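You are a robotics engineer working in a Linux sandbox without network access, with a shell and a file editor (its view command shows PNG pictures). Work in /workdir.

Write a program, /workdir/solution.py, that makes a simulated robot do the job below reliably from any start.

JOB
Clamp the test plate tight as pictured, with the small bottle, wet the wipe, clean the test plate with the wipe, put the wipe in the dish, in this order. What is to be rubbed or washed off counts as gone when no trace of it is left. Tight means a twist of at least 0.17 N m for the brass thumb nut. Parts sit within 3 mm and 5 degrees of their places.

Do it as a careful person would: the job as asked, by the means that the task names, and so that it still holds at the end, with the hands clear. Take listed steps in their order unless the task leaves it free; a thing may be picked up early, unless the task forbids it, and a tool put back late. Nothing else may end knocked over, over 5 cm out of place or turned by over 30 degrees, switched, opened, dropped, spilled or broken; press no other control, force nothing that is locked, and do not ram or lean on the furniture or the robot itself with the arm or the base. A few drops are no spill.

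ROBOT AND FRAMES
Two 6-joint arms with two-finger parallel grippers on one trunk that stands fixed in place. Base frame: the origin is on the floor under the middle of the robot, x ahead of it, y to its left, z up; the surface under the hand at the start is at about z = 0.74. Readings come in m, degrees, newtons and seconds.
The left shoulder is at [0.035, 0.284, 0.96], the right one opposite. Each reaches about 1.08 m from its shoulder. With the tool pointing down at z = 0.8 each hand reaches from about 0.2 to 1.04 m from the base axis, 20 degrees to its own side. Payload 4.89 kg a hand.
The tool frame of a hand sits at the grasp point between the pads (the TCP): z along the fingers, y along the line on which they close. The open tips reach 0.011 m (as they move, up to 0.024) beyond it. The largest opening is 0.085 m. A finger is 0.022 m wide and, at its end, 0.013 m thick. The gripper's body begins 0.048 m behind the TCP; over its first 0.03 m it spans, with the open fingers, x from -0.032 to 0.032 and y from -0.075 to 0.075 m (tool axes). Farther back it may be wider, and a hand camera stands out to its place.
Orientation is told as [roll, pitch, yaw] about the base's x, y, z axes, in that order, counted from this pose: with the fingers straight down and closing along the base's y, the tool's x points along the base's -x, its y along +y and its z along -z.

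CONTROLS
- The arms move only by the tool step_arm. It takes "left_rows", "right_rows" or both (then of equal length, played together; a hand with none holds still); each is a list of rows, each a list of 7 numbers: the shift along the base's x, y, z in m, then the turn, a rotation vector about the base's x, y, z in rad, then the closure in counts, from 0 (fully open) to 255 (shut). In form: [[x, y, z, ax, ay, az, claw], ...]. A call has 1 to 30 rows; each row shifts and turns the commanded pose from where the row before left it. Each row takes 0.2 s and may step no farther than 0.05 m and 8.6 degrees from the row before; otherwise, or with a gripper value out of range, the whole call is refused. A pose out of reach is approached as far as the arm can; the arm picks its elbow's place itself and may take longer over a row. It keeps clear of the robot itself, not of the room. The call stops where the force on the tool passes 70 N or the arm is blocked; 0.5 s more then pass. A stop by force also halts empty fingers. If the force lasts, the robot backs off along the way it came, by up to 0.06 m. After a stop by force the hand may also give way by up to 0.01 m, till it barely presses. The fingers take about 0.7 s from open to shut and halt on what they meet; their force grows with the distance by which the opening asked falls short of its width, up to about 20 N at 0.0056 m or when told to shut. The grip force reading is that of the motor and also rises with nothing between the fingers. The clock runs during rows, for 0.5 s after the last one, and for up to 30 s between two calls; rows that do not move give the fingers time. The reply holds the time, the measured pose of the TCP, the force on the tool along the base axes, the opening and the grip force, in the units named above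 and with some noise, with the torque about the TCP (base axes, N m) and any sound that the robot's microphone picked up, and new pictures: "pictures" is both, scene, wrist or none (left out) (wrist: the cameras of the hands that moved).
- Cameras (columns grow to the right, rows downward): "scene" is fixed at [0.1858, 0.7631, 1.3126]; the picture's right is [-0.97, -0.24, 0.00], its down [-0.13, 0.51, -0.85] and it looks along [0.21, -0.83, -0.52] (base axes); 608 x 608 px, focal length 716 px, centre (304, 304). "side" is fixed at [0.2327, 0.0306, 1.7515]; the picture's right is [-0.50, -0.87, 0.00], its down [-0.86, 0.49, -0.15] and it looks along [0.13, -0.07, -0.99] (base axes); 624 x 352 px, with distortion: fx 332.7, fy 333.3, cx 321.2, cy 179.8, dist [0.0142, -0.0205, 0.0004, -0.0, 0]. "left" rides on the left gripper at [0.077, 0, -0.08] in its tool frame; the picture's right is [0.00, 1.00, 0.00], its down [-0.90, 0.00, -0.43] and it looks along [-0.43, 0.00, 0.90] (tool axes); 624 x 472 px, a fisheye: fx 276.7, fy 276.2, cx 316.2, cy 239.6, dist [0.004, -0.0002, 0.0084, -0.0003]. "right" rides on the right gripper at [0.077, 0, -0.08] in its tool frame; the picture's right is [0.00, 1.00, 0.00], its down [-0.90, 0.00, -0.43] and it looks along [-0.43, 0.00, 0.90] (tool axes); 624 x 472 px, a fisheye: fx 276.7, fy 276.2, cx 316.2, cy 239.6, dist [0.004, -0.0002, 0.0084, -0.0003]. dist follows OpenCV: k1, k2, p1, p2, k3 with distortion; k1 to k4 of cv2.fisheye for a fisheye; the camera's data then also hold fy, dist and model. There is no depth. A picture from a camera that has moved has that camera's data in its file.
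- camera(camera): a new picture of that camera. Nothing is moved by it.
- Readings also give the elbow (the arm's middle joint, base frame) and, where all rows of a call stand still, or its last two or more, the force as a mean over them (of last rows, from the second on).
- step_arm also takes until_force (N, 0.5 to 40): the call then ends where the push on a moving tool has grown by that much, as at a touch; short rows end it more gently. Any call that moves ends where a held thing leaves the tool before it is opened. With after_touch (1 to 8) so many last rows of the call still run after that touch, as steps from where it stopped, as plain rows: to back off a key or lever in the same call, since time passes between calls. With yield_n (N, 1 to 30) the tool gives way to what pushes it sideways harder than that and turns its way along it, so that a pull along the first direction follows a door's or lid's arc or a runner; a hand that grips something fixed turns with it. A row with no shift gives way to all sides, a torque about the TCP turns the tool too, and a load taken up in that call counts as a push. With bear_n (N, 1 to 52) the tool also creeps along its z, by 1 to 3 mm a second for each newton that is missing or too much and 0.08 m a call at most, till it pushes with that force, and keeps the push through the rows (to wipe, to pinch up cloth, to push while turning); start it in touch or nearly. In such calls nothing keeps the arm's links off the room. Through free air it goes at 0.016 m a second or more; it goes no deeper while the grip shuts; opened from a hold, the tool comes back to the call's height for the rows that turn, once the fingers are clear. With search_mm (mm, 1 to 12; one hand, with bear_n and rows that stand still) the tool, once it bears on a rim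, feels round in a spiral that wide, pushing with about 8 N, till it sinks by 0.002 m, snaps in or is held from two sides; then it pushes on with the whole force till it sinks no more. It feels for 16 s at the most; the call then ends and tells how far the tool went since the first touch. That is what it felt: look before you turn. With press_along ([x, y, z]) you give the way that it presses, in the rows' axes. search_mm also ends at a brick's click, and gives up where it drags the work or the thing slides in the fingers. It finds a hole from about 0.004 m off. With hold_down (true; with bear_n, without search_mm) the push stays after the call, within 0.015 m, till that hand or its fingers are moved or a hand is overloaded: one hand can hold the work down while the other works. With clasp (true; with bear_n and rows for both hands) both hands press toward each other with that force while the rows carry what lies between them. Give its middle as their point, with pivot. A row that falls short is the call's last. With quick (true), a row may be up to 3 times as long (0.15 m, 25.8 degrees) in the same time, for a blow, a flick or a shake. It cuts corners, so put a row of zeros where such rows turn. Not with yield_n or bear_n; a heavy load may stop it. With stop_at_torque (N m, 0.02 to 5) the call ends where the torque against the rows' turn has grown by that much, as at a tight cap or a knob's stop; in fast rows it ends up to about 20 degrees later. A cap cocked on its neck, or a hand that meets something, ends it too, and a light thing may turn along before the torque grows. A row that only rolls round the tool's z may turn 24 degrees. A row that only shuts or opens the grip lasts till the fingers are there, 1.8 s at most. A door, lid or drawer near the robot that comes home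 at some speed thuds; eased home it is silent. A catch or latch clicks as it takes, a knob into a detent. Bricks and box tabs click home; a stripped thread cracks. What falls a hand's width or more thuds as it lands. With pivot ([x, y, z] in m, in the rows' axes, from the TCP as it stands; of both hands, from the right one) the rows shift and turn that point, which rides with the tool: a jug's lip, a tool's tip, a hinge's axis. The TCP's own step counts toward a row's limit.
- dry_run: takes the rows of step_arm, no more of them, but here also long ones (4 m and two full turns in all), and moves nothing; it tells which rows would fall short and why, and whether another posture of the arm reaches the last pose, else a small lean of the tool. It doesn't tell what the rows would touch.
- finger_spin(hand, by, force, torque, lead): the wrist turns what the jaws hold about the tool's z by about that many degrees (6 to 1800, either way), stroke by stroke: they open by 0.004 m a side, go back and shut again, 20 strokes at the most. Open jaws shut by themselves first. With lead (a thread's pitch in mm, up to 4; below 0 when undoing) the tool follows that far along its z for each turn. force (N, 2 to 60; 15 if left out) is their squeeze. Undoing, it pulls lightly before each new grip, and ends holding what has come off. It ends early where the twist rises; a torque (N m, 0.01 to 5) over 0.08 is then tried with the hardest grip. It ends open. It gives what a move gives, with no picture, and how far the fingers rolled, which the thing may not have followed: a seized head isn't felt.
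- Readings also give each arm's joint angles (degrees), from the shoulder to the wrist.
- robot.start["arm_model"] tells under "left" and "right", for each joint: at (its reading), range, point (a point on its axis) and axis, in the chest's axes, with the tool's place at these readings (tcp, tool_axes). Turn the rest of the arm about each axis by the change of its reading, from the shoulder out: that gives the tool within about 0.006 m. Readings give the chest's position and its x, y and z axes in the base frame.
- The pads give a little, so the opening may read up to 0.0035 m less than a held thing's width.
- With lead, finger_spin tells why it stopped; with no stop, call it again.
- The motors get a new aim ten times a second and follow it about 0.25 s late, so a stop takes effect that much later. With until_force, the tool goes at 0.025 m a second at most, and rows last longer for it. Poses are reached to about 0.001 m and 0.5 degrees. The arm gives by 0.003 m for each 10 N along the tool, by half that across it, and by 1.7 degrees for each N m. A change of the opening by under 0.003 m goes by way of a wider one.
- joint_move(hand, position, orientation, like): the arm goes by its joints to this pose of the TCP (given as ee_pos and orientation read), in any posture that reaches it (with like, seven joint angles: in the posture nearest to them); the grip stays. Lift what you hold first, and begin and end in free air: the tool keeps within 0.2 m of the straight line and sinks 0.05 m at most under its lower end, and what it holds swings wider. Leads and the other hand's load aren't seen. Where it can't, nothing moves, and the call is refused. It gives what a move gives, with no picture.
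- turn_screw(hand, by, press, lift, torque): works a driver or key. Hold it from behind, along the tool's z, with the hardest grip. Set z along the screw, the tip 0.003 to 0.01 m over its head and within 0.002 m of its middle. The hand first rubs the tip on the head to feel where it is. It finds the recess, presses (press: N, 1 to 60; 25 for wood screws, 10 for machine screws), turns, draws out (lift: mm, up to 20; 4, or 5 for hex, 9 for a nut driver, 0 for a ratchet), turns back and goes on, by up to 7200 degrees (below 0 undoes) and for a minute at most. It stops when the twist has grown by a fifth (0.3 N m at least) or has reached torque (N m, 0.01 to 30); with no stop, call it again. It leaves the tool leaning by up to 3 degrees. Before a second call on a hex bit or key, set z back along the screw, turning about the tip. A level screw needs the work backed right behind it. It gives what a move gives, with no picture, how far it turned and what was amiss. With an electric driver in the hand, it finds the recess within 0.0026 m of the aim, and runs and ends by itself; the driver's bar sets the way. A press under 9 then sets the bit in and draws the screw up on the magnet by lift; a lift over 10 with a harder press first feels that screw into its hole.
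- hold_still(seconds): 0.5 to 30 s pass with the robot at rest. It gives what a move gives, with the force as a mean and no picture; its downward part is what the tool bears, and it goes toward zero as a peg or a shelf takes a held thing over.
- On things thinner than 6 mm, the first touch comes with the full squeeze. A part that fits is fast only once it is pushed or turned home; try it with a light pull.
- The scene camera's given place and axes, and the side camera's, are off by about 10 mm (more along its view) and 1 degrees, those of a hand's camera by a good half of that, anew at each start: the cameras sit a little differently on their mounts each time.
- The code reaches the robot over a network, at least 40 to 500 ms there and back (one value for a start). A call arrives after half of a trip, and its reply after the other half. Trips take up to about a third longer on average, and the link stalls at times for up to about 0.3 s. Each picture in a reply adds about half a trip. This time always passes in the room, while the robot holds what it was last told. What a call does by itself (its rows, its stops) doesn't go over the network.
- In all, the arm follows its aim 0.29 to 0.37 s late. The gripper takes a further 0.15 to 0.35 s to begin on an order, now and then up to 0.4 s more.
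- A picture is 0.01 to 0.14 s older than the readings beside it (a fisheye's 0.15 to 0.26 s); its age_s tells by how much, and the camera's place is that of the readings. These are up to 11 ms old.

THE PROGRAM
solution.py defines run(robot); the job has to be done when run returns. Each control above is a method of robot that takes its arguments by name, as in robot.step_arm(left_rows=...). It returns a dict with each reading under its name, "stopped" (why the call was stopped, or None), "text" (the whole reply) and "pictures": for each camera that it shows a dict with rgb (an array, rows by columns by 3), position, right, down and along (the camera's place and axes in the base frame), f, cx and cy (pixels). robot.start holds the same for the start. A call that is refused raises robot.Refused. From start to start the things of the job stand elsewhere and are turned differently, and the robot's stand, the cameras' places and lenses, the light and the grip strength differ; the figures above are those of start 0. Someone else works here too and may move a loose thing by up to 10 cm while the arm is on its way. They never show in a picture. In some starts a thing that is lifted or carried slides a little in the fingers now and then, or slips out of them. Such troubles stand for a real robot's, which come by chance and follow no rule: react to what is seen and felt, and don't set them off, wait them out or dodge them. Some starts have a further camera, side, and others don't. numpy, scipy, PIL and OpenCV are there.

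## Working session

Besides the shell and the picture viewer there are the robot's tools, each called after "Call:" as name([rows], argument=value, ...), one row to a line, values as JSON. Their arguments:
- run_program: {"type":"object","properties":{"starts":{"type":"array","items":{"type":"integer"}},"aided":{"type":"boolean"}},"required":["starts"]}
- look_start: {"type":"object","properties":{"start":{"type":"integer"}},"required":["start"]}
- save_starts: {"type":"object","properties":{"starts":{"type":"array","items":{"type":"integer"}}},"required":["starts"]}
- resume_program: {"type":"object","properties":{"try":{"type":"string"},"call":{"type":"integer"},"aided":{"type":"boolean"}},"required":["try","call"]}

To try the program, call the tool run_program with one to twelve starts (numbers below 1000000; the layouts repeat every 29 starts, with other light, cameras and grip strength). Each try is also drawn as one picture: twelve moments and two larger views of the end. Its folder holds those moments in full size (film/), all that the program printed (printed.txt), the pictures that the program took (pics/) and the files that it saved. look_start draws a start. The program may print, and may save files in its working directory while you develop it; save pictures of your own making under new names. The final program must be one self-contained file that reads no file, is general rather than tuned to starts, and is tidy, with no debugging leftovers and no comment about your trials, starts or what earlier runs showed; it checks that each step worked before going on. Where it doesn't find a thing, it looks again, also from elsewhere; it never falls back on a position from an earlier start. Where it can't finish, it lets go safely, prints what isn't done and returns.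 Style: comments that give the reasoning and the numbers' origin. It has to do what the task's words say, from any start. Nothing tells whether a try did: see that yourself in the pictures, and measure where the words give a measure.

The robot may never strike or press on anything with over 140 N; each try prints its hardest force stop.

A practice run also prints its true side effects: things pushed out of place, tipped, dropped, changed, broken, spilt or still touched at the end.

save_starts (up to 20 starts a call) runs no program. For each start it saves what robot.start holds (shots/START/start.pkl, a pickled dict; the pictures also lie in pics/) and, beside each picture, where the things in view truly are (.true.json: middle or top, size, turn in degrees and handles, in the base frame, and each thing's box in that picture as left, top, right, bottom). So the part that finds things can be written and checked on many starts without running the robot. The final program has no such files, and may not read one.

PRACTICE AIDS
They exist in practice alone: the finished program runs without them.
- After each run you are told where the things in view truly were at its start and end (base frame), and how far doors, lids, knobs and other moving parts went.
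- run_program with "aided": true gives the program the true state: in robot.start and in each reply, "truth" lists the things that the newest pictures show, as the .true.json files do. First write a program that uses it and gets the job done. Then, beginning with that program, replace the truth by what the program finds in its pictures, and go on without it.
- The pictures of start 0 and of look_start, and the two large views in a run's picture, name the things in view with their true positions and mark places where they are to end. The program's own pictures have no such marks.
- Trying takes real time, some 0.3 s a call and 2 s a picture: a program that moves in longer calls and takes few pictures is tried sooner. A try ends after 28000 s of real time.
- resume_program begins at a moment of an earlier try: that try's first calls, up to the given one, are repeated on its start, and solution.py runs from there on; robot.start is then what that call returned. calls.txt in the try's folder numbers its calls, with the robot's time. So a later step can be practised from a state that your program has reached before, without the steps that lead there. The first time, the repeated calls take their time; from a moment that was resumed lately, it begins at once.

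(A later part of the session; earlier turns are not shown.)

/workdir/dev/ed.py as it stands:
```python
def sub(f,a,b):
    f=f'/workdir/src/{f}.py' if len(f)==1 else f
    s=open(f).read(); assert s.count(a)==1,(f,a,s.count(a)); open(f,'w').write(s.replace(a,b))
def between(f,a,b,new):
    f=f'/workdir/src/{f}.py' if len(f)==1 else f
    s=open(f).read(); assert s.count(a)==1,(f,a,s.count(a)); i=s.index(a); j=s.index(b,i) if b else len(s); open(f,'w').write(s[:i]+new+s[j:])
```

```bash
cd /workdir; cat src/e.py src/f.py
```

```text
# ---------------------------------------------------------------- looking and getting about

HIGH = 0.97  # a TCP height at which the fingertips pass 30 mm over the bottle, the tallest loose thing


class Room:
    """What is known of the work place, and how a hand looks at it and moves through it.

    One hand works at a time; the other waits at the side.
    """

    def __init__(self, robot):
        self.robot, self.hands = robot, [Hand(robot, "right"), Hand(robot, "left")]
        self.hand = self.hands[0]
        self.base, self.plate, self.head_bar, self.tail_bar = make_base(), make_plate(), make_head_bar(), make_tail_bar()
        self.bottle, self.wipe, self.dish, self.nuts = make_bottle(), make_wipe(), make_dish(), [make_nut(), make_nut()]
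        # What stands out best comes first, as each find hides its place from the later searches.
        self.things = [self.bottle, self.tail_bar, self.plate, self.dish, self.wipe, self.head_bar, *self.nuts]
        self.whim, self.dice = 0.0, np.random.default_rng(0)

    def on_base(self, *pose):
        return self.base.frame @ frame(*pose)

    # ----- obstacles

    def furniture(self, *wanted):
        """The leaflet's leaning stand (wherever along the bench it is), the wall and the scrap tray.

        The stand's foot is 0.27 m or more behind the base's middle, and behind any thing that is wanted.
        """
        foot = max([0.27] + [local(self.base.frame, place(thing.frame, thing.balls[:, :3]))[:, 0].max() + 0.02
                             for thing in wanted if thing and thing.frame is not None])
        return [(self.on_base(foot, 0.06, 0, 0, 36) @ frame(0.02, 0, 0.165), (0.02, 0.34, 0.165), 0),
                (self.on_base(0.63, 0, 0), (0.1, 2, 2), 0), (self.on_base(0.05, 0.505, 0), (0.15, 0.07, 0.035), 0)]

    def blocks(self, *left_out):
        things = [thing for thing in [self.base, *self.things] if thing not in left_out]
        return [block for thing in things for block in thing.blocks()] + self.furniture(*left_out)

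    def tall_blocks(self, *left_out):
        """What the links of an arm could meet."""
        table = (self.on_base(0, 0, -0.02), (2, 2, 0.02), 0)
        return [table] + self.furniture() + ([] if self.bottle in left_out else self.bottle.blocks())

    def blockers(self, thing, level=0.0):
        """What may hide a thing that rests at this level above the table."""
        out = self.base.blocks()[:1] if level < BASE_TOP / 2 else []
        if self.hand.load not in (None, thing):
            out += self.hand.load.blocks(self.hand.frame @ self.hand.hold)
        for other in self.things:
            if other is not thing and other is not self.hand.load and other.frame is not None:
                if other is not self.plate and other.frame[2, 3] + other.size[2] > TABLE + level + 0.002:
                    out += [(other.frame @ frame(z=0.011), other.size / 2, 0)] if other is self.dish else other.blocks()
        return out

    # ----- ways

    def route(self, hand, start, goal, joints, balls, floor, left_out=()):
        """A way up, across and down, at the lowest clear height from floor on, and the joints at its end.

        Failing that, a higher way may take the forearm over the bottle, and a lower one reaches farther out.
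        """
        blocks, short = self.blocks(*left_out), wrap(goal[3] - start[3])
        for lowest, via, turn in itertools.product(dict.fromkeys((floor, HIGH + 0.1, 0)), (False, True),
                                                   (short, short - np.copysign(360, short))):
            end = np.r_[goal[:3], start[3] + turn, goal[4]]
            middle = [np.r_[self.on_base(0.03)[:3, 3], (start[3:] + end[3:]) / 2]] if via else []
            # The way slants to an end that lies higher.
            for z in np.arange(max(min(start[2], end[2]), lowest), 1.2, 0.02):
                across = [at_height(pose, max(z, pose[2])) for pose in (start, *middle, end)]
                if gap(swept(across, balls), blocks) > 0.015:
                    arrived = hand.arm.follow([start, *across, end], joints, self.tall_blocks(*left_out))
                    if arrived is not None:
                        return [*across, end], arrived
                    break
        return None, None

    def travel(self, goal, floor=None, **options):
        """Take the working hand to a pose.  Loads stay low, so that a slip does little harm."""
        hand = self.hand
        if floor is None:
            floor = 0 if hand.load or np.hypot(*(goal - hand.pose)[:2]) < 0.03 else HIGH
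        way, _ = self.route(hand, hand.pose, goal, hand.joints, hand.balls(), floor, [hand.load])
        if way is None:
            raise Trouble(f"the {hand.side} hand has no clear way")
        hand.move(*way, **options)

    def use(self, hand):
        """Let this hand work, after the other has gone to its side."""
        if hand is not self.hand:
            self.park()
            self.hand = hand
            # The two arms' readings differ by some tenths of a mm, so each has its own base.
            self.base.frame = self.base.frame if hand.base is None else hand.base

    def park(self):
        aside = np.array([0.38, 0.55 * self.hand.sign, 1.15, 0, 0])
        if apart(self.hand.frame, frame(*aside)) > 0.01:
            self.travel(aside, claw=0)

    def choose(self, options, left_out=()):
        """The cheapest option that its arm can do, or None; that hand then is the working one.

        An option is a cost, a hand, legs and a note for the caller.  A leg is a list of poses
        that the hand goes through; from leg to leg it travels.  After a failure the costs
        are blurred, so that the next attempt goes another way.
        """
        options = sorted(options, key=lambda option: option[0] + self.whim * self.dice.random()
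                         + 0.25 * (option[1] is not self.hand))
        links, known, refusals = self.tall_blocks(*left_out), {}, 0

        def key(hand, leg):
            return hand.side, np.round(leg, 3).tobytes()

        def in_reach(hand, leg):
            if key(hand, leg) not in known:
                joints = hand.arm.posture(leg[0], links)
                known[key(hand, leg)] = joints is not None and hand.arm.follow(leg, joints, links) is not None
            return known[key(hand, leg)]

        def accepted(hand, legs):
            way = self.whole_way(hand, legs, left_out)
            if way:
                self.use(hand)
            return bool(way) and hand.reaches(way)

        for _, hand, legs, note in options:
            if refusals < 40 and all(in_reach(hand, leg) for leg in legs):
                if accepted(hand, legs):
                    return legs, note
                # Options share legs, so it pays to find out which ones are to blame.
                known.update({key(hand, leg): len(legs) > 1 and accepted(hand, [leg]) for leg in legs})
                print("DBG refused", hand.side, [(leg[0].round(2).tolist(), known[key(hand, leg)]) for leg in legs])
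                refusals += 1
        return None, None

    def whole_way(self, hand, legs, left_out):
        way, joints = [hand.pose], hand.joints
        for leg in legs:
            more, joints = self.route(hand, way[-1], leg[0], joints, gripper_balls(0.04), HIGH, left_out)
            if more is None:
                return None
            leg = [pose + more[-1] - leg[0] for pose in leg]
            way, joints = way + more + leg[1:], hand.arm.follow(leg, joints, self.tall_blocks(*left_out))
            if joints is None:
                return None
        return way[1:]

    def room_at(self, leg, balls, blocks):
        """The clearance along a leg and on the way straight down to it."""
        return gap(swept([raised(leg[0], 0.18), *leg], balls), blocks)

    # ----- looking

    def look(self, *poses, **options):
        """A picture from the working hand, after it has gone through these poses."""
        self.hand.move(*poses or [self.hand.pose], look=True, **options)
        return self.last_view()

    def last_view(self):
        view = self.hand.view()
        view.balance(self.base.frame)
        return view

    def look_down(self, F, height, hands=None):
        """A picture of a spot from the given height over it, with the hand turned as little as may be."""
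        options, blocks = [], self.blocks()
        for hand, yaw, more in itertools.product(hands or self.hands, range(-180, 180, 30), (0, 0.05, 0.1, 0.15)):
            # The camera sits 0.077 m behind the TCP and the fingers hide what lies ahead of it.
            pose = pose_of(frame(*F[:3, 3], yaw) @ frame(0.03, 0, height + more))
            if self.room_at([pose], gripper_balls(0.085), blocks) > 0.015:
                options.append((abs(wrap(yaw - hand.pose[3])) / 720 + 4 * more, hand, [[pose]], None))
        legs, _ = self.choose(options)
        if legs is None:
            raise Trouble("no place to look from")
        self.travel(legs[0][0], claw=0, look=True)
        return self.last_view()

    def find_base(self):
        """Find the base in pictures from high up, before the table's colour is known."""
        views = []
        for x, y in ((0.42, 0.22), (0.58, 0.2), (0.4, 0.32)):
            for hand in self.hands:
                hand.move(at_height(hand.pose, 1.1), np.array([x, y * hand.sign, 1.1, 0, 0]), claw=0, look=True)
                views.append(hand.view())
                views[-1].table_colour = np.percentile(views[-1].rgb.mean(2)[views[-1].free_pixels() > 0], 85)
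            for score, F in likely_places(self.base, views, (frame(z=TABLE), (0.15, 0.95), (-0.45, 0.45)), [], 0.008):
                # The floor beside the table is dark too, but it has no such edges.
                fits = [fit(self.base.edges, F, [view], [0.03, 0.03, 0.02, 0, 0, 0.1], 0.02) for view in views]
                F, quality = max(fits, key=lambda result: result[1])
                if score > 0.3 and quality > 0.6:
                    # The studs are on the side away from the robot.
                    self.base.frame = frame(*F[:2, 3], TABLE, wrap(yaw_of(F), 180))
                    for view in views:
                        view.balance(self.base.frame)
                    return views
        raise Trouble("the base is not to be seen")

    def survey(self, hand):
        """Pictures of the whole work place; the first ones of a hand also calibrate its camera."""
        self.use(hand)
        views, s = [], hand.sign
        for x, y, z, yaw in ((0.05, 0.22, 0.26, 0), (0.16, 0.15, 0.29, 0), (0.03, -0.04, 0.24, -80),
                             (0.05, 0, 0.24, 0), (0.03, 0.04, 0.24, 80)):
            blur = self.whim * self.dice.uniform(-0.05, 0.05, 2)
            pose = pose_of(self.on_base(x + blur[0], y * s + blur[1], z, yaw * s))
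            if self.choose([(0, hand, [[pose]], None)])[0]:
                self.travel(pose, claw=0, look=True)
                views.append(self.last_view())
        if hand.base is None:
            self.calibrate(views, 0.025)
        return views

    def calibrate(self, views, reach):
        """Fit the camera's mount, given to about 6 mm and 0.6 degrees, together with the base's place."""
        # The camera's given place is off against the tool's reading by a constant 1 mm or so.
        # Turning the hand tells that from its lever; the ridge term holds both where it hasn't turned.
        A = np.concatenate([np.c_[view.hand_frame[:2, :2], np.eye(2)] for view in views])
        b = np.concatenate([(view.given - view.hand_frame @ frame(-0.077))[:2, 3] for view in views])
        self.hand.bias = np.linalg.solve(A.T @ A + 0.003 * np.eye(4), A.T @ b)[2:]
        spread = [0.05, 0.05, 0, 0, 0, 0.2] + [0.01] * 3 + [0.02] * 3
        F, before = self.base.frame, self.hand.mount
        for window in (reach, 0.002):
            F, quality = fit(self.base.edges, F, views, spread, window, self.blockers(self.base, BASE_TOP))
        print(f"DBG calibrate {self.hand.side} q={quality:.2f} base {pose_of(F).round(4)} bias {(self.hand.bias * 1e3).round(2)}")
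        if quality < 0.7:
            self.hand.mount = before
            raise Trouble("the base's edges don't fit the pictures")
        self.hand.base = self.base.frame = F

    def find(self, thing, views, near=None):
        """Search the views for a thing, on the table and on the base, everywhere or near a frame."""
        results = []
        for level in (0, BASE_TOP):
            limits = np.array([(-0.18, 0.38), (-0.42, 0.5)] if level == 0 else [(-0.2, 0.2), (-0.24, 0.24)])
            if near is not None:
                middle, reach = local(self.base.frame, near[:3, 3])[:2, None], 0.12 + thing.size[0] / 2
                limits = np.clip(limits, middle - reach, middle + reach)
            if np.diff(limits).min() > 0.03 and (level == 0 or max(results)[0] < 0.6):
                # A plate that is wedged under the base sinks out of sight up to 0.1 m from it.
                beside_base = (lambda x, y: (abs(x) < 0.2) & (abs(y) < 0.235)) if thing is self.plate else None
                merit, F = search(thing, views, (self.on_base(0, 0, level), *limits), self.blockers(thing, level),
                                  doubtful=None if level else beside_base)
                twins = [nut.frame for nut in self.nuts if thing in self.nuts and nut is not thing]
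                if F is not None and all(other is None or apart(F, other) > 0.015 for other in twins):
                    # What lies on the base has its middle over it.
                    if level == 0 or np.all(abs(local(self.base.frame, F[:3, 3])) < self.base.size / 2 + 0.01):
                        results.append((merit, level, F))
            results.append((0, -1 - level, None))
        merit, _, thing.frame = max(results, key=lambda result: result[0])
        print(f"DBG find {thing.name} merit {merit:.2f}", None if thing.frame is None else pose_of(thing.frame).round(4))

    def locate(self, *things):
        """Make sure that the places of these things are known, with new surveys if need be."""
        views = []
        for thing in self.things:
            if thing.frame is None and thing.hint is not None:
                near, thing.hint = thing.hint, None
                self.find(thing, [self.look_down(near, 0.26)], near)
        for hand in sorted(self.hands, key=lambda hand: hand is not self.hand):
            if any(thing.frame is None for thing in things):
                views += self.survey(hand)
                for thing in self.things:
                    if thing.frame is None:
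                        self.find(thing, views)
        for thing in things:
            if thing.frame is None:
                raise Trouble(f"the {thing.name} is not to be seen")

    def check(self, thing, view, leeway=0.008):
        """Measure a thing again in a close picture; it is a trouble if it isn't where it was."""
        before = thing.frame
        F, quality = thing.settle(before, [view], self.blockers(thing, before[2, 3] - TABLE))
        print(f"DBG check {thing.name} q={quality:.2f} moved {(local(before, F[:3, 3]) * 1e3).round(1)} {wrap(yaw_of(F) - yaw_of(before)):.2f}")
        if quality > (0.75 if thing is self.plate else 0.5):
            thing.frame = F
        else:
            self.find(thing, [view], before)
        if thing.frame is None:
            thing.lose(before)
        if thing.frame is None or apart(thing.frame, before) > leeway:
            raise Trouble(f"the {thing.name} is not where it was")
        if thing is not self.bottle:
            # Keep calling the same end x, so that a planned grip stays the same.
            turn = wrap(yaw_of(thing.frame) - yaw_of(before))
            thing.frame = thing.frame @ frame(yaw=(wrap(turn, thing.period) if thing.period else 0) - turn)
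            if abs(wrap(yaw_of(thing.frame) - yaw_of(before))) > 6:
                raise Trouble(f"the {thing.name} has been turned")

    def look_at(self, thing, height, hands=None):
        """Measure a thing from above, where it is best seen; gives the picture."""
        self.locate(thing)
        view = self.look_down(thing.frame, height, hands)
        self.check(thing, view, 0.05)
        return view

    def get_acquainted(self):
        """Find the base, calibrate both cameras and find all loose things."""
        views = self.find_base()
        self.hand = self.hands[1]
        for hand in self.hands:
            own = self.survey(hand)
            if self.bottle.frame is None:
                self.find(self.bottle, own + [view for view in views if view.hand is hand])
            if self.bottle.frame is not None:
                # Views from close by pin down the camera's shift, which far ones mix up with its turn.
                for y, yaw in ((0.03, 70), (0.03, -70), (0, 0)):
                    pose = pose_of(self.on_base(0, y, 0.1, yaw * hand.sign))
                    if self.room_at([pose], gripper_balls(0.085), self.blocks()) > 0.04:
                        if self.choose([(0, hand, [[pose]], None)])[0]:
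                            self.travel(pose, look=True)
                            own.append(self.last_view())
                self.calibrate(own, 0.002)
            views += own
        for thing in self.things:
            thing.frame = None
        for thing in self.things:
            self.find(thing, views)


# ---------------------------------------------------------------- picking up and fitting parts

def cramped(room):
    """The cost of little clearance: 1 where things touch, 0 from 10 mm on."""
    return 1 - ramp(room, 0, 0.01)


class Handling(Room):
    """Picking things up, measuring them in the hand and setting them down."""

    def __init__(self, robot):
        super().__init__(robot)
        self.strength = 0.0  # the hardest grip, as read on the parts

    def plan(self, thing, grips, endings):
        """Choose a hand, a grip and an ending for a thing; the bottle is moved if it is in the way.

        A grip is a cost, the hand's frame in the thing's frame and the width there; endings(grip)
        gives a cost, a leg and a note for each way to finish.  Gives the grip, the opening, the
        leg and the note.
        """
        self.locate(thing, self.bottle)
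        for left_out in ([thing], [thing, self.bottle], [thing]):
            around, tall, options, rooms = self.blocks(*left_out), self.tall_blocks(*left_out)[1:], [], {}
            for (cost, grip, width), slack in itertools.product(grips, (0.012, 0.006)):
                opening = min(width + slack, 0.085)
                pick, balls = pose_of(thing.frame @ grip), gripper_balls(opening)
                room = self.room_at([pick], balls, around)
                for more, leg, note in endings(grip) if room > -0.002 else []:
                    key = np.round(leg, 3).tobytes()
                    if key not in rooms:
                        rooms[key] = self.room_at(leg, balls, tall)
                    if rooms[key] > 0.003:
                        total = cost + more + 2 * cramped(room) + cramped(rooms[key] / 2) + 0.4 * (slack < 0.01)
                        options += [(total + hand.arm.strain(pick) + hand.arm.strain(leg[0]), hand,
                                     [[raised(pick, 0.12), pick], leg], (grip, opening, leg, note))
                                    for hand in self.hands]
            legs, choice = self.choose(options, left_out)
            if legs and self.bottle in left_out:
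                self.shift_bottle(np.concatenate([swept(leg, gripper_balls(choice[1])) for leg in legs]))
            elif legs:
                print(f"DBG plan {thing.name} {self.hand.side} pick {legs[0][1].round(3)} put {legs[1][0].round(3)} open {choice[1]:.3f}")
                return choice
            elif self.bottle in left_out:
                break
        raise Trouble(f"no way to take the {thing.name}")

    def approach(self, thing, grip, opening):
        """Come down to 35 mm over a grip, and look twice on the way: someone may have moved the thing."""
        self.travel(raised(pose_of(thing.frame @ grip), 0.12), claw=claw_for(opening), look=True)
        self.check(thing, self.last_view())
        self.check(thing, self.look(raised(pose_of(thing.frame @ grip), 0.035)))

    def pick(self, thing, grip, opening):
        hand = self.hand
        self.approach(thing, grip, opening)
        hand.move(raised(pose_of(thing.frame @ grip), 0.026))
        if hand.lower(0.026, force=4, pace=0.003):
            raise Trouble(f"the fingers met something beside the {thing.name}")
        hand.close([255])
        self.strength = max(self.strength, hand.grip)
        hand.take(thing)
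        hand.lift(0.022, pace=0.01, look=True)
        self.measure_hold()

    def measure_hold(self):
        """Fit the held thing in the last picture.  Between flat pads it can slide and swing, but hardly turn."""
        hand, view = self.hand, self.last_view()
        thing, F = hand.load, hand.frame @ hand.hold
        # One picture can't tell how far off a small round thing is, so its height is taken as known.
        spread = [0.01, 0.002, 0.004, 0.01, 0.1, 0.02] if thing.period else [0.003, 0.003]
        for reach in (0.003, 0.008, 0.016):
            fitted, quality = fit(thing.edges, F, [view], spread, reach)
            if quality > 0.5:
                hand.hold = inv(hand.frame) @ fitted
                print(f"DBG hold {thing.name} q={quality:.2f} reach {reach} {(hand.hold[:3, 3] * 1e3).round(1)} {pose_of(hand.hold)[3:].round(2)} roll {np.degrees(hand.hold[2, 1]):.2f} op {hand.opening} f {hand.grip}")
                return
        print(f"DBG hold {thing.name} q={quality:.2f} FAILED")
        raise Trouble(f"the {thing.name} is not in the fingers as it should be")

    def pose_for(self, F, anchor=(0, 0, 0)):
        """The hand's pose that brings what it holds to the frame F, exactly so at the anchor point."""
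        pose = pose_of(F @ inv(self.hand.hold))
        pose[:3] += place(F, anchor) - place(frame(*pose) @ self.hand.hold, anchor)
        return pose

    def line_up(self, pose):
        """Go to a pose and see that the turn is right within 0.15 degrees, which is 0.3 mm at a bar's end."""
        hand = self.hand
        for _ in range(5):
            hand.move(pose + [0, 0, 0.006, 2, 0], pose)
            if not hand.load.period or abs(wrap(yaw_of(hand.frame) - pose[3])) < 0.15:
                break

    def thread(self, target, anchor, entry, depth, enough):
        """Lower the held part over its studs, whose tops are entry m above the target frame.

        It is on once it has sunk enough (m) below their tops; it goes depth (m) below them at most.
        The holes have about 0.5 mm of play, so a miss is followed by tries in a widening spiral.
        """
        hand, thing = self.hand, self.hand.load
        self.travel(self.pose_for(target @ frame(z=entry + 0.006), anchor), look=True)
        for attempt in range(16):
            self.measure_hold()
            radius, angle = 0.0004 * np.sqrt(max(attempt - 1, 0)), 2.4 * attempt
            aside = frame(radius * np.cos(angle), radius * np.sin(angle), entry + 0.004)
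            self.line_up(self.pose_for(target @ aside, anchor))
            touched = hand.lower(0.004 + depth)
            sunk = target[2, 3] + entry - place(hand.frame @ hand.hold, anchor)[2]
            if 0.002 < sunk < enough:
                # It has entered and only rubs on the studs.
                print(f"DBG push on from {sunk * 1e3:.1f}")
                hand.lower(depth - sunk, force=6)
                sunk = target[2, 3] + entry - place(hand.frame @ hand.hold, anchor)[2]
            print(f"DBG thread {thing.name} try {attempt} touched {touched} sunk {sunk * 1e3:.1f} at {(local(target, place(hand.frame @ hand.hold, anchor)) * 1e3).round(2)} yaw {wrap(yaw_of(hand.frame @ hand.hold) - yaw_of(target)):.2f} F {hand.reply[hand.side + '_ft_force']}")
            if sunk > enough:
                return
            hand.lift(0.006 + sunk, look=True)
        raise Trouble(f"the {thing.name} doesn't go on")

    def let_go(self, F, opening=None):
        """Open the fingers and draw them back; F is where the thing should now be."""
        hand, thing = self.hand, self.hand.load
        thing.frame = F
        hand.open(opening)
        hand.move(hand.backed(0.08 if thing is self.bottle else 0.04), pace=0.012)

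    def set_down(self, F):
        """Set the held thing down by touch, as it may have slid in the fingers."""
        self.travel(raised(self.pose_for(F), 0.015))
        self.hand.lower(0.04, force=2, pace=0.002)
        self.let_go(F)

    def recover(self):
        """After a trouble: put back what is held, and get the hand up and clear."""
        hand, thing = self.hand, self.hand.load
        hand.forget_aim()
        if thing:
            self.set_down(thing.frame)
            thing.lose(thing.frame)
        elif hand.pose[2] < TABLE + 0.15:
            if hand.release is not None:
                hand.open()
            hand.move(hand.backed(0.08), pace=0.02)
        hand.release = None

    def press(self, F, force):
        """Press on a spot with the shut fingertips; gives the height at which it holds, counted from F."""
        hand, over = self.hand, raised(pose_of(F), tip_depth(0) + 0.02)
        self.travel(over, claw=255)
        hand.lower(0.03, force=2)
        hand.lower(0.02, force=force)
        hand.lift(0.001)
        height = hand.frame[2, 3] - tip_depth(0) - F[2, 3]
        print(f"DBG press height {height * 1e3:.1f} F {hand.reply[hand.side + '_ft_force']}")
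        hand.lift(0.04)
        return height
```

```bash
cd /workdir; cat src/a.py src/c.py; cat dev/wrap.py dev/x_truth.py dev/x_wet.py dev/pp.py dev/build.sh
```

```text
"""Clamp the test plate, wet the wipe, clean the plate and put the wipe in the dish.

The clamp base is fixed to the table.  It is the frame for the whole job and the target on
which both hand cameras are calibrated.  Loose things are found by colour in top views made
from several pictures, and measured by fitting their edges to close pictures, also in the hand.
Lengths are in m and angles in degrees.  The sizes of things were measured on the parts; those
of the gripper come from its description.
"""
import itertools

import cv2
import numpy as np
from numpy.linalg import inv
from scipy import ndimage
from scipy.spatial.transform import Rotation

TABLE = 0.74


class Trouble(Exception):
    """A step went wrong; it may be tried again after a new look."""


# ---------------------------------------------------------------- frames

def frame(x=0.0, y=0.0, z=0.0, yaw=0.0, pitch=0.0, roll=0.0):
    """A frame as a 4 x 4 matrix.  Its first five numbers make a pose; hands never need to roll."""
    a, b, c = np.diag(np.radians([roll, pitch, yaw]))
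    return twist([x, y, z, *c]) @ twist([0, 0, 0, *b]) @ twist([0, 0, 0, *a])


def twist(v):
    """The frame of a shift v[:3] and a rotation vector v[3:] (rad)."""
    F = np.eye(4)
    F[:3, :3] = cv2.Rodrigues(np.array(v[3:], float))[0]
    F[:3, 3] = v[:3]
    return F


def step_between(A, B):
    """Shift and rotation vector, in the robot's axes, that lead from frame A to frame B."""
    return np.concatenate([B[:3, 3] - A[:3, 3], Rotation.from_matrix(B[:3, :3] @ A[:3, :3].T).as_rotvec()])


def stepped(A, step):
    B = twist(step)
    B[:3, :3] = B[:3, :3] @ A[:3, :3]
    B[:3, 3] += A[:3, 3]
    return B


def place(F, points):
    return np.asarray(points, float) @ F[:3, :3].T + F[:3, 3]


def local(F, points):
    return (np.asarray(points, float) - F[:3, 3]) @ F[:3, :3]


def yaw_of(F):
    # Read from the y axis, which stays level however the frame is pitched.
    return np.degrees(np.arctan2(-F[0, 1], F[1, 1]))


def pose_of(F):
    return np.array([*F[:3, 3], yaw_of(F), -np.degrees(np.arcsin(F[2, 0]))])


def raised(pose, by):
    return pose + np.array([0, 0, by, 0, 0])


def at_height(pose, z):
    return raised(pose, z - pose[2])


def subdivide(poses, shift, turn):
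    """The poses that follow the first one in steps of at most shift (m) and turn (degrees)."""
    out = []
    for a, b in itertools.pairwise(poses):
        count = int(np.ceil(max(np.linalg.norm((b - a)[:3]) / shift, np.linalg.norm((b - a)[3:]) / turn) - 1e-6))
        out += [a + (b - a) * (k + 1) / count for k in range(count)]
    return out


def wrap(angle, period=360.0):
    return (angle + period / 2) % period - period / 2


def apart(A, B):
    return np.hypot(*(A[:2, 3] - B[:2, 3]))


def ramp(x, low, high):
    return np.clip((x - low) / (high - low), 0, 1)


# ---------------------------------------------------------------- the gripper's shape

def claw_for(opening):
    """Closure count that gives this opening (measured on the gripper)."""
    return int(round(np.interp(opening, [0, 0.018, 0.035, 0.052, 0.085], [255, 200, 150, 100, 0])))


def tip_depth(opening):
    """How far the fingertips reach beyond the TCP; they swing forward as they shut."""
    return np.interp(opening, [0.025, 0.035, 0.052, 0.07, 0.085], [0.024, 0.0232, 0.0208, 0.0165, 0.011])


def gripper_balls(opening):
    """The gripper as balls (x, y, z, radius) in the hand frame.

    The hand frame sits at the TCP and is parallel to the robot's axes when the orientation
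    reads zero: z leads back to the wrist, the fingers close along y, the camera is at -x.
    """
    tip, pad = -tip_depth(opening), opening / 2
    balls = [(0, 0, 0.078, 0.032), (0, 0, 0.105, 0.04), (0, 0, 0.135, 0.04), (0, 0, 0.17, 0.042),
             (-0.084, 0, 0.094, 0.026), (-0.055, 0, 0.112, 0.016), (0.048, 0, 0.115, 0.02)]
    for side in (-1, 1):
        balls += [(x, side * (pad + 0.0065), tip + z, 0.0065)
                  for x in (-0.005, 0.005) for z in (0.005, 0.014, 0.023, 0.032, 0.041)]
        balls += [(x, side * (pad + y), tip + z, 0.011)
                  for x in (-0.007, 0.007) for y, z in ((0.011, 0.054), (0.023, 0.054))]
        balls += [(0, side * (0.046 + pad / 4), 0.062, 0.018), (0, side * 0.046, 0.085, 0.018),
                  (0, side * (0.018 + pad / 2), tip + 0.074, 0.018)]
    return np.array(balls)


def carried(F, balls):
    return np.c_[place(F, balls[:, :3]), balls[:, 3]]


def gap(balls, blocks):
    """The least distance between balls and blocks; a block is a frame, half sizes and a rounding."""
    return min(((np.linalg.norm(np.maximum(abs(local(F, balls[:, :3])) - half, 0), axis=1) - balls[:, 3]).min()
                - radius for F, half, radius in blocks), default=1.0)


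def swept(poses, balls):
    """The balls of a hand at many places on its way through the poses."""
    return np.concatenate([carried(frame(*pose), balls) for pose in [poses[0], *subdivide(poses, 0.015, 8)]])


# ---------------------------------------------------------------- the things of the job

class Thing:
    """A thing with its frame at the middle of its underside and x along its length.

    size is its box, tone tells from table-balanced colours how much a spot looks like it,
    edges are fitted to pictures, and blocks (middle, half sizes, rounding) stand for it when
    the hand has to keep clear.  period is the turn after which it looks the same (0: round).
    """

    def __init__(self, name, size, tone, edges, period, blocks=None, level=None):
        self.name, self.size, self.tone, self.edges, self.period = name, np.array(size), tone, edges, period
        self.shape = blocks or [((0, 0, size[2] / 2), self.size / 2, 0.0)]
        self.level = size[2] * 0.7 if level is None else level
        self.balls = np.array([(*np.add(middle, p), radius) for middle, half, radius in self.shape for p in
                               itertools.product(*(np.linspace(-h, h, int(np.ceil(h / 0.01)) + 1) for h in half))])
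        self.frame, self.hint = None, None

    def lose(self, near):
        """The thing's place is no longer known; it is likely to be near this frame."""
        self.frame, self.hint = None, frame(*near[:2, 3], TABLE)

    def blocks(self, F=None):
        F = self.frame if F is None else F
        return [] if F is None else [(F @ frame(*middle), half, radius) for middle, half, radius in self.shape]

    def template(self, u, v):
        """The tone expected at these spots: 1 on the thing, 0 in a rim round it, else nan."""
        if self.period:
            outside = np.maximum(abs(u) - self.size[0] / 2, abs(v) - self.size[1] / 2)
        else:
            outside = np.hypot(u, v) - self.size[0] / 2
        return np.where(outside < 0.012, 1 - ramp(outside, -0.001, 0.003), np.nan)

    def settle(self, F, views, blockers, reach=0.007):
        """Fit the thing where it rests, level and at the height of F; gives its frame and the fit's quality."""
        return fit(self.edges, F, views, [0.01, 0.01, 0, 0, 0, 0.1 * bool(self.period)], reach, blockers)


class Bottle(Thing):
    """It is found by its blue cap; x points the way that the open lid hangs."""

    def settle(self, F, views, blockers, reach=0.007):
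        # From above the cap's top stands out; from aside, the foot of its wall.
        tops = circle(0, 0, 0.016, 0.147, CAP, 40)
        F, quality = max((fit(edges, F, views, [0.01, 0.01], reach, blockers) for edges in (self.edges, tops)),
                         key=lambda result: result[1])
        # The lid is a blue disc of the same size, but only the cap has the white shoulder all round it.
        shoulder = top_view(grey_tone, views, place(F, circle(0, 0, 0.02, 0.123, ANY)[None, :, :3]), [])
        return self.turn_to_lid(F, views), quality * np.nan_to_num(shoulder, nan=0.8).mean() ** 2

    @staticmethod
    def turn_to_lid(F, views):
        """Turn the frame so that x points where the lid, a disc leaning 50 degrees, is seen."""
        disc = place(frame(0.031, 0, 0.162, pitch=-50), circle(0, 0, 0.012, 0, ANY, 16)[:, :3])
        turns = np.arange(0, 360, 4)
        tone = top_view(navy_tone, views, np.array([place(F @ frame(yaw=turn), disc) for turn in turns]), [])
        score = ndimage.gaussian_filter1d(np.nan_to_num(tone, nan=0.3).mean(1), 3, mode="wrap")
        return F @ frame(yaw=turns[score.argmax()])


class Plate(Thing):
    """The plate looks pale, with two blue pictures and a step wedge that tell its turn."""

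    def template(self, u, v):
        tone = 0.35 * super().template(u, v)
        tone[(abs(abs(u) - 0.045) < 0.041) & (abs(v - 0.001) < 0.0335)] = 1
        tone[(abs(u + 0.02) < 0.024) & (abs(v + 0.0415) < 0.005)] = 1
        tone[np.hypot(u - 0.046, v - 0.003) < 0.031] = 0.55
        tone[(v > -0.018) & (abs(u + 0.046) < 0.5 * (0.022 - v))] = 0.4
        return tone


def chroma(rgb, weights):
    """A colour difference with the brightness divided out, so that shadows don't count."""
    return rgb @ np.array(weights, np.float32) / (rgb.mean(-1) + 0.02)


# The limits lie between the table (0) and the things: bare metal and white cloth read about
# 0.25 on BLUE, the print and the cap 0.5 to 1, the red bar 1.2 on RED, brass 1 on YELLOW.
def grey_tone(rgb):
    return ramp(chroma(rgb, BLUE), 0.04, 0.16)


def print_tone(rgb):
    return ramp(chroma(rgb, BLUE), 0.0, 0.75)


def red_tone(rgb):
    return ramp(chroma(rgb, RED), 0.35, 0.8)


def brass_tone(rgb):
    return ramp(chroma(rgb, YELLOW), 0.12, 0.45) * (1 - red_tone(rgb))


def navy_tone(rgb):
    return ramp(chroma(rgb, BLUE), 0.36, 0.54) * (1 - ramp(rgb[..., 1], 0.75, 0.9))


def dark_tone(rgb):
    return 1 - ramp(rgb.mean(-1), 0.6, 0.85)


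BASE_TOP, SHEET = 0.016, 0.0006
STUD_X, STUD_Y, STUD_TOP = 0.054, 0.060, 0.037
PIN_X, PIN_TOP = -0.063, 0.0275
CAP = (-1, 0, 0.7)  # blue, and darker than the white shoulder
HOLE = (0.5, 0, -1)  # a hole is darker or, with the table behind it, less blue than the metal


def make_base():
    studs = [((STUD_X, y, STUD_TOP / 2), (0, 0, STUD_TOP / 2 - 0.003), 0.003) for y in (-STUD_Y, STUD_Y)]
    pins = [((PIN_X, y, PIN_TOP / 2), (0, 0, PIN_TOP / 2 - 0.003), 0.003) for y in (-0.11, 0.11)]
    # The foot lies in its own shadow, so only the rounded top edges are used.
    edges = rectangle(-0.1003, 0.1003, -0.1353, 0.1353, BASE_TOP, DARK, wall=np.nan, fillet=0.0025)
    return Thing("base", (0.2, 0.27, BASE_TOP), dark_tone, edges, 180,
                 [((0, 0, BASE_TOP / 2), (0.1, 0.135, BASE_TOP / 2), 0)] + studs + pins, BASE_TOP)


def make_plate():
    # The lip stands along the +y edge, next to the holes.
    edges = np.concatenate([rectangle(x0, x1, -0.0327, 0.0343, SHEET, BLUE, 0.003)
                            for x0, x1 in ((-0.086, -0.004), (0.004, 0.086))])
    edges = edges[(abs(edges[:, 0] - 0.046) > 0.021) | (edges[:, 4] < 0.5)]  # the flower reaches the rim
    wedge = rectangle(-0.06, 0.0035, -0.0466, -0.0367, SHEET, BLUE, 0.003)
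    rim = rectangle(-0.1, 0.1, -0.075, 0.075, SHEET, BLUE, 0.008)
    edges = np.concatenate([edges, wedge[wedge[:, 4] < -0.5], rim[rim[:, 4] < 0.5]]
                           + [circle(x, STUD_X, 0.0036, SHEET, HOLE, 16) for x in (-STUD_Y, STUD_Y)])
    return Plate("plate", (0.2, 0.15, 0.018), print_tone, edges, 360,
                 [((0, 0, 0), (0.1, 0.075, SHEET / 2), 0), ((0, 0.075, 0.009), (0.1, SHEET / 2, 0.009), 0)], SHEET)


def make_head_bar():
    # Its side walls mirror the table, so the top edges count from every side.
    edges = np.concatenate([rectangle(-0.095, 0.095, -0.011, 0.011, 0.013, ANY)]
                           + [circle(x, 0, 0.0034, 0.013, DARK, 20) for x in (-STUD_Y, STUD_Y)])
    return Thing("silver bar", (0.19, 0.022, 0.013), grey_tone, edges, 180)


def make_tail_bar():
    return Thing("red bar", (0.24, 0.018, 0.015), red_tone,
                 rectangle(-0.1198, 0.1198, -0.0088, 0.0088, 0.015, RED, wall=0.015), 180)


def make_nut():
    # A knurled disc on a narrower collar.
    edges = np.r_[circle(0, 0, 0.0122, 0.0142, YELLOW, 40, wall=0.0102), circle(0, 0, 0.0038, 0.0142, DARK, 16)]
    return Thing("nut", (0.025, 0.025, 0.015), brass_tone, edges, 0, [((0, 0, 0.0075), (0, 0, 0), 0.0125)])


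def make_bottle():
    blocks = [((0, 0, 0.06), (0, 0, 0.05), 0.025), ((0, 0, 0.137), (0, 0, 0), 0.02),
              ((0.031, 0, 0.162), (0, 0, 0), 0.019)]
    return Bottle("bottle", (0.034, 0.034, 0.175), navy_tone,
                  circle(0, 0, 0.016, 0.147, CAP, 40, wall=0.017), 0, blocks, 0.141)


def make_wipe():
    return Thing("wipe", (0.076, 0.076, 0.005), grey_tone,
                 rectangle(-0.038, 0.038, -0.038, 0.038, 0.005, BLUE, wall=0.003), 90)


def make_dish():
    walls = [((x * 0.061, y * 0.051, 0.011), (0.004 if x else 0.065, 0.004 if y else 0.055, 0.011), 0)
             for x, y in ((1, 0), (-1, 0), (0, 1), (0, -1))]
    return Thing("dish", (0.13, 0.11, 0.022), grey_tone,
                 rectangle(-0.065, 0.065, -0.055, 0.055, 0.022, BLUE, wall=np.nan), 180, walls)


# ---------------------------------------------------------------- searching

def top_view(tone, views, points, blockers):
    """The mean tone over the views at a grid of world points; nan where none sees them."""
    total, weights = 0.0, 0.0
    for view in views:
        rgb, seen = view.colours(points)
        seen &= ~hidden(points.reshape(-1, 3), view.camera[:3, 3], blockers).reshape(seen.shape)
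        # Flat views smear whatever has height, so steep ones count most; under 20 degrees not at all.
        ray = view.camera[:3, 3] - points
        steep = ray[..., 2] / np.linalg.norm(ray, axis=-1)
        weight = np.where(seen & (steep > 0.34), steep ** 8, 0)
        total, weights = total + weight * tone(rgb), weights + weight
    return np.where(weights > 0, total / (weights + 1e-12), np.nan)


def likely_places(thing, views, area, blockers, cell, doubtful=None):
    """Slide and turn the thing's template over a top view; gives the three best (score, frame).

    area is a frame on the surface and the x and y limits of the search in it.  Where
    doubtful(x, y) is true, bare table doesn't count against the thing.
    """
    F, (x0, x1), (y0, y1) = area
    x, y = np.meshgrid(np.arange(x0, x1, cell), np.arange(y0, y1, cell), indexing="ij")
    tone = top_view(thing.tone, views, place(F, np.stack([x, y, 0 * x + thing.level], -1)), blockers)
    if doubtful:
        tone[doubtful(x, y) & (tone < 0.15)] = np.nan
    seen = np.isfinite(tone).astype(np.float32)
    tone = np.nan_to_num(tone).astype(np.float32)
    half = int(np.hypot(*thing.size[:2]) / 2 / cell) + 6
    a, b = np.mgrid[-half:half + 1, -half:half + 1] * cell

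    def correlate(image, kernel):
        return cv2.filter2D(image, -1, kernel.astype(np.float32), borderType=cv2.BORDER_CONSTANT)

    turns = np.arange(0, thing.period or 1, 4)
    scores = []
    for turn in np.radians(turns):
        t = thing.template(a * np.cos(turn) + b * np.sin(turn), b * np.cos(turn) - a * np.sin(turn))
        w = np.isfinite(t) / np.isfinite(t).sum()
        variance, t = np.nanvar(t), np.nan_to_num(t)
        error = correlate(tone ** 2, w) - 2 * correlate(tone, w * t) + correlate(seen, w * t * t)
        # 1 is a perfect match and 0 no better than a plain surface; what is hidden proves nothing.
        match = 1 - error / np.maximum(correlate(seen, w), 0.05) / variance
        scores.append(match * np.sqrt(abs(correlate(seen, t / t.sum()))))
    scores, out = np.array(scores), []
    for _ in range(3):
        k, i, j = np.unravel_index(scores.argmax(), scores.shape)
        out.append((scores[k, i, j], F @ frame(x[i, j], y[i, j], 0, turns[k])))
        alike = abs(wrap(turns - turns[k], thing.period or 360)) < 30
        scores[alike, max(i - 6, 0):i + 7, max(j - 6, 0):j + 7] = -1
    return out


def cloth_patches(rgb, ground, seen):
    """Masks of the patches of cloth colour in a top view (2 mm cells) where it differs from an earlier one.

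    The colour alone won't do: metal has much the same.  The wipe covers 30 to 58 square cm.
    """
    rgb, ground = (ndimage.gaussian_filter(image, (1, 1, 0)) for image in (rgb, ground))
    mask = seen & (abs(rgb - ground).max(-1) > 0.04) & (abs(chroma(rgb, BLUE) - 0.19) < 0.1) & (rgb.mean(-1) > 0.55)
    mask = ndimage.binary_closing(ndimage.binary_opening(mask, iterations=2), iterations=4)
    labels, count = ndimage.label(ndimage.binary_fill_holes(mask))
    return [labels == k + 1 for k in range(count) if 8 < (labels == k + 1).sum() * 0.04 < 80]


def search(thing, views, area, blockers, cell=0.003, doubtful=None):
    """How well the thing's look and edges match the views at best (0: nowhere), and its frame there."""
    best = 0.0, None
    for score, F in likely_places(thing, views, area, blockers, cell, doubtful):
        if score > 0.35:
            F, quality = thing.settle(F, views, blockers, 2.5 * cell)
            if quality > 0.3 and score * quality > best[0]:
                best = score * quality, F
    return best


# ======== practice wrapper (not part of the final program)
_run = run
def run(robot):
    import pickle, builtins, time, traceback, sys
    np.set_printoptions(suppress=True)
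    class Spy:
        Refused = robot.Refused
        def __init__(s): s.start = robot.start; s.n = 0; s.t = 0; s.pics = 0; s.truth = []
        def __getattr__(s, name):
            def call(**k):
                s.n += 1; o = getattr(robot, name)(**k); s.t = o.get('time', s.t)
                if o.get('pictures'): s.pics += len(o['pictures']); s.truth = o.get('truth', [])
                if o.get('heard'): print('DBG heard', o['heard'])
                if o.get('stopped') and 'as much as' not in o['stopped'] and name == 'step_arm': print('DBG stopped', o['stopped'])
                return o
            return call
    spy = Spy(); globals()['SPY'] = spy; out = builtins.print; log = open('dbg.txt', 'w')
    def show(*a):
        out(f'[{spy.n} p{spy.pics} {spy.t:.0f}s]', *a, file=log, flush=True)
        if not str(a[0]).startswith('DBG'): out(f'[{spy.n} {spy.t:.0f}s]', *a)
    globals()['print'] = show
    fits = []; real_fit = fit
    def spy_fit(edges, F, views, spread, reach=0.006, blockers=()):
        r = real_fit(edges, F, views, spread, reach, blockers)
        if len(views) == 1:
            v = views[0]; d = {k: x for k, x in v.__dict__.items() if k not in ('hand', 'rgb')}
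            fits.append(dict(by=sys._getframe(1).f_code.co_name, call=spy.n, pic=spy.pics, edges=edges, F=F, view=d, mount=v.hand.mount, bias=v.hand.bias, side=v.hand.side,
                             spread=spread, reach=reach, blockers=blockers, out=r, truth=spy.truth))
        return r
    globals()['fit'] = spy_fit
    def DBG_save(rgb, ground, seen, patches):
        m = np.zeros(rgb.shape[:2], np.uint8)
        for p in patches: m[p] = 1
        im = np.clip(rgb * 150, 0, 255).astype(np.uint8); im[(m - cv2.erode(m, np.ones((3, 3), np.uint8))) > 0] = (255, 0, 255)
        cv2.imwrite(f'patch_{spy.n}.png', np.hstack([im, np.clip(abs(rgb - ground) * 1000, 0, 255).astype(np.uint8) * seen[..., None]])[..., ::-1])
    globals()['DBG_save'] = DBG_save
    t0 = time.process_time()
    try: _run(spy)
    except Exception: out(traceback.format_exc())
    pickle.dump(fits, open('fits.pkl', 'wb'))
    print('DBG cpu', round(time.process_time() - t0))

def truth_job(robot):
    job=Job(robot); T={}
    for t in robot.start['truth']: T.setdefault(t['name'],[]).append(t)
    w=T['wipe'][0]; c=np.array(w['corners'])[:,:2]; d=c[3]-c[0]; a=np.degrees(np.arctan2(d[1],d[0]))-8.3; a=(a+60)%90-60; a=round(a/45)*45
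    job.base.frame=frame(*w['centre'][:2],TABLE,a)@frame(.05,.211)
    for th,name in ((job.plate,'test plate'),(job.head_bar,'head clamp bar'),(job.tail_bar,'tail clamp bar'),(job.dish,'dish')):
        if name in T: t=T[name][0]; th.frame=frame(*t['centre'][:2],TABLE,t['yaw'])
    t=T['small bottle'][0]; job.bottle.frame=frame(*t['centre'][:2],TABLE,t['yaw']+90)
    job.wipe.frame=frame(*w['centre'][:2],TABLE,a+8.3)
    for nut,t in zip(job.nuts,T['brass thumb nut']): nut.frame=frame(*t['centre'][:2],TABLE)
    job.hand=job.hands[1]; job.park(); job.hand=job.hands[0]
    return job

def _plate(self):
    h=self.hand; self.strength={0:20,8:29.6,3:42,10:37.7,13:21.6,1:25.6}[min([0,8,3,10,13,1],key=lambda s:abs(STARTY[s]-self.robot.start['left_ee_pos'][1])+abs(STARTX[s]-self.robot.start['left_ee_pos'][0]))]
for _n in ('mount_head_bar','fasten','mount_tail_bar','clean_plate'): setattr(Job,_n,lambda *a:None)
Job.mount_plate=_plate
STARTX={0: 0.525, 8: 0.6241, 3: 0.6069, 10: 0.551, 13: 0.5742, 1: 0.6761}
STARTY={0: 0.1964, 8: 0.1729, 3: 0.3447, 10: 0.1022, 13: 0.3231, 1: 0.3938}
import glob,sys
from PIL import Image
import numpy as np
# pp.py run n n n ... : montage of the program's pictures by their number
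P=[p for p in sorted(glob.glob(f'/workdir/runs/{sys.argv[1]}/pics/*.png')) if '/000_' not in p]
I=[np.array(Image.open(P[int(i)-1]).convert('RGB')) for i in sys.argv[2:]]
n=2 if len(I) in (2,4) else min(3,len(I))
while len(I)%n: I.append(0*I[0])
Image.fromarray(np.vstack([np.hstack(I[i:i+n]) for i in range(0,len(I),n)])).save('/workdir/pics/m.png')
#!/bin/bash
# build.sh [plain | extra-file]
cd /workdir
cat src/[a-h].py > solution.py
if [ "$1" != plain ]; then [ -n "$1" ] && cat "$1" >> solution.py; cat dev/wrap.py >> solution.py; fi
python3 -m py_compile solution.py && python3 -m pyflakes solution.py 2>/dev/null | head
```

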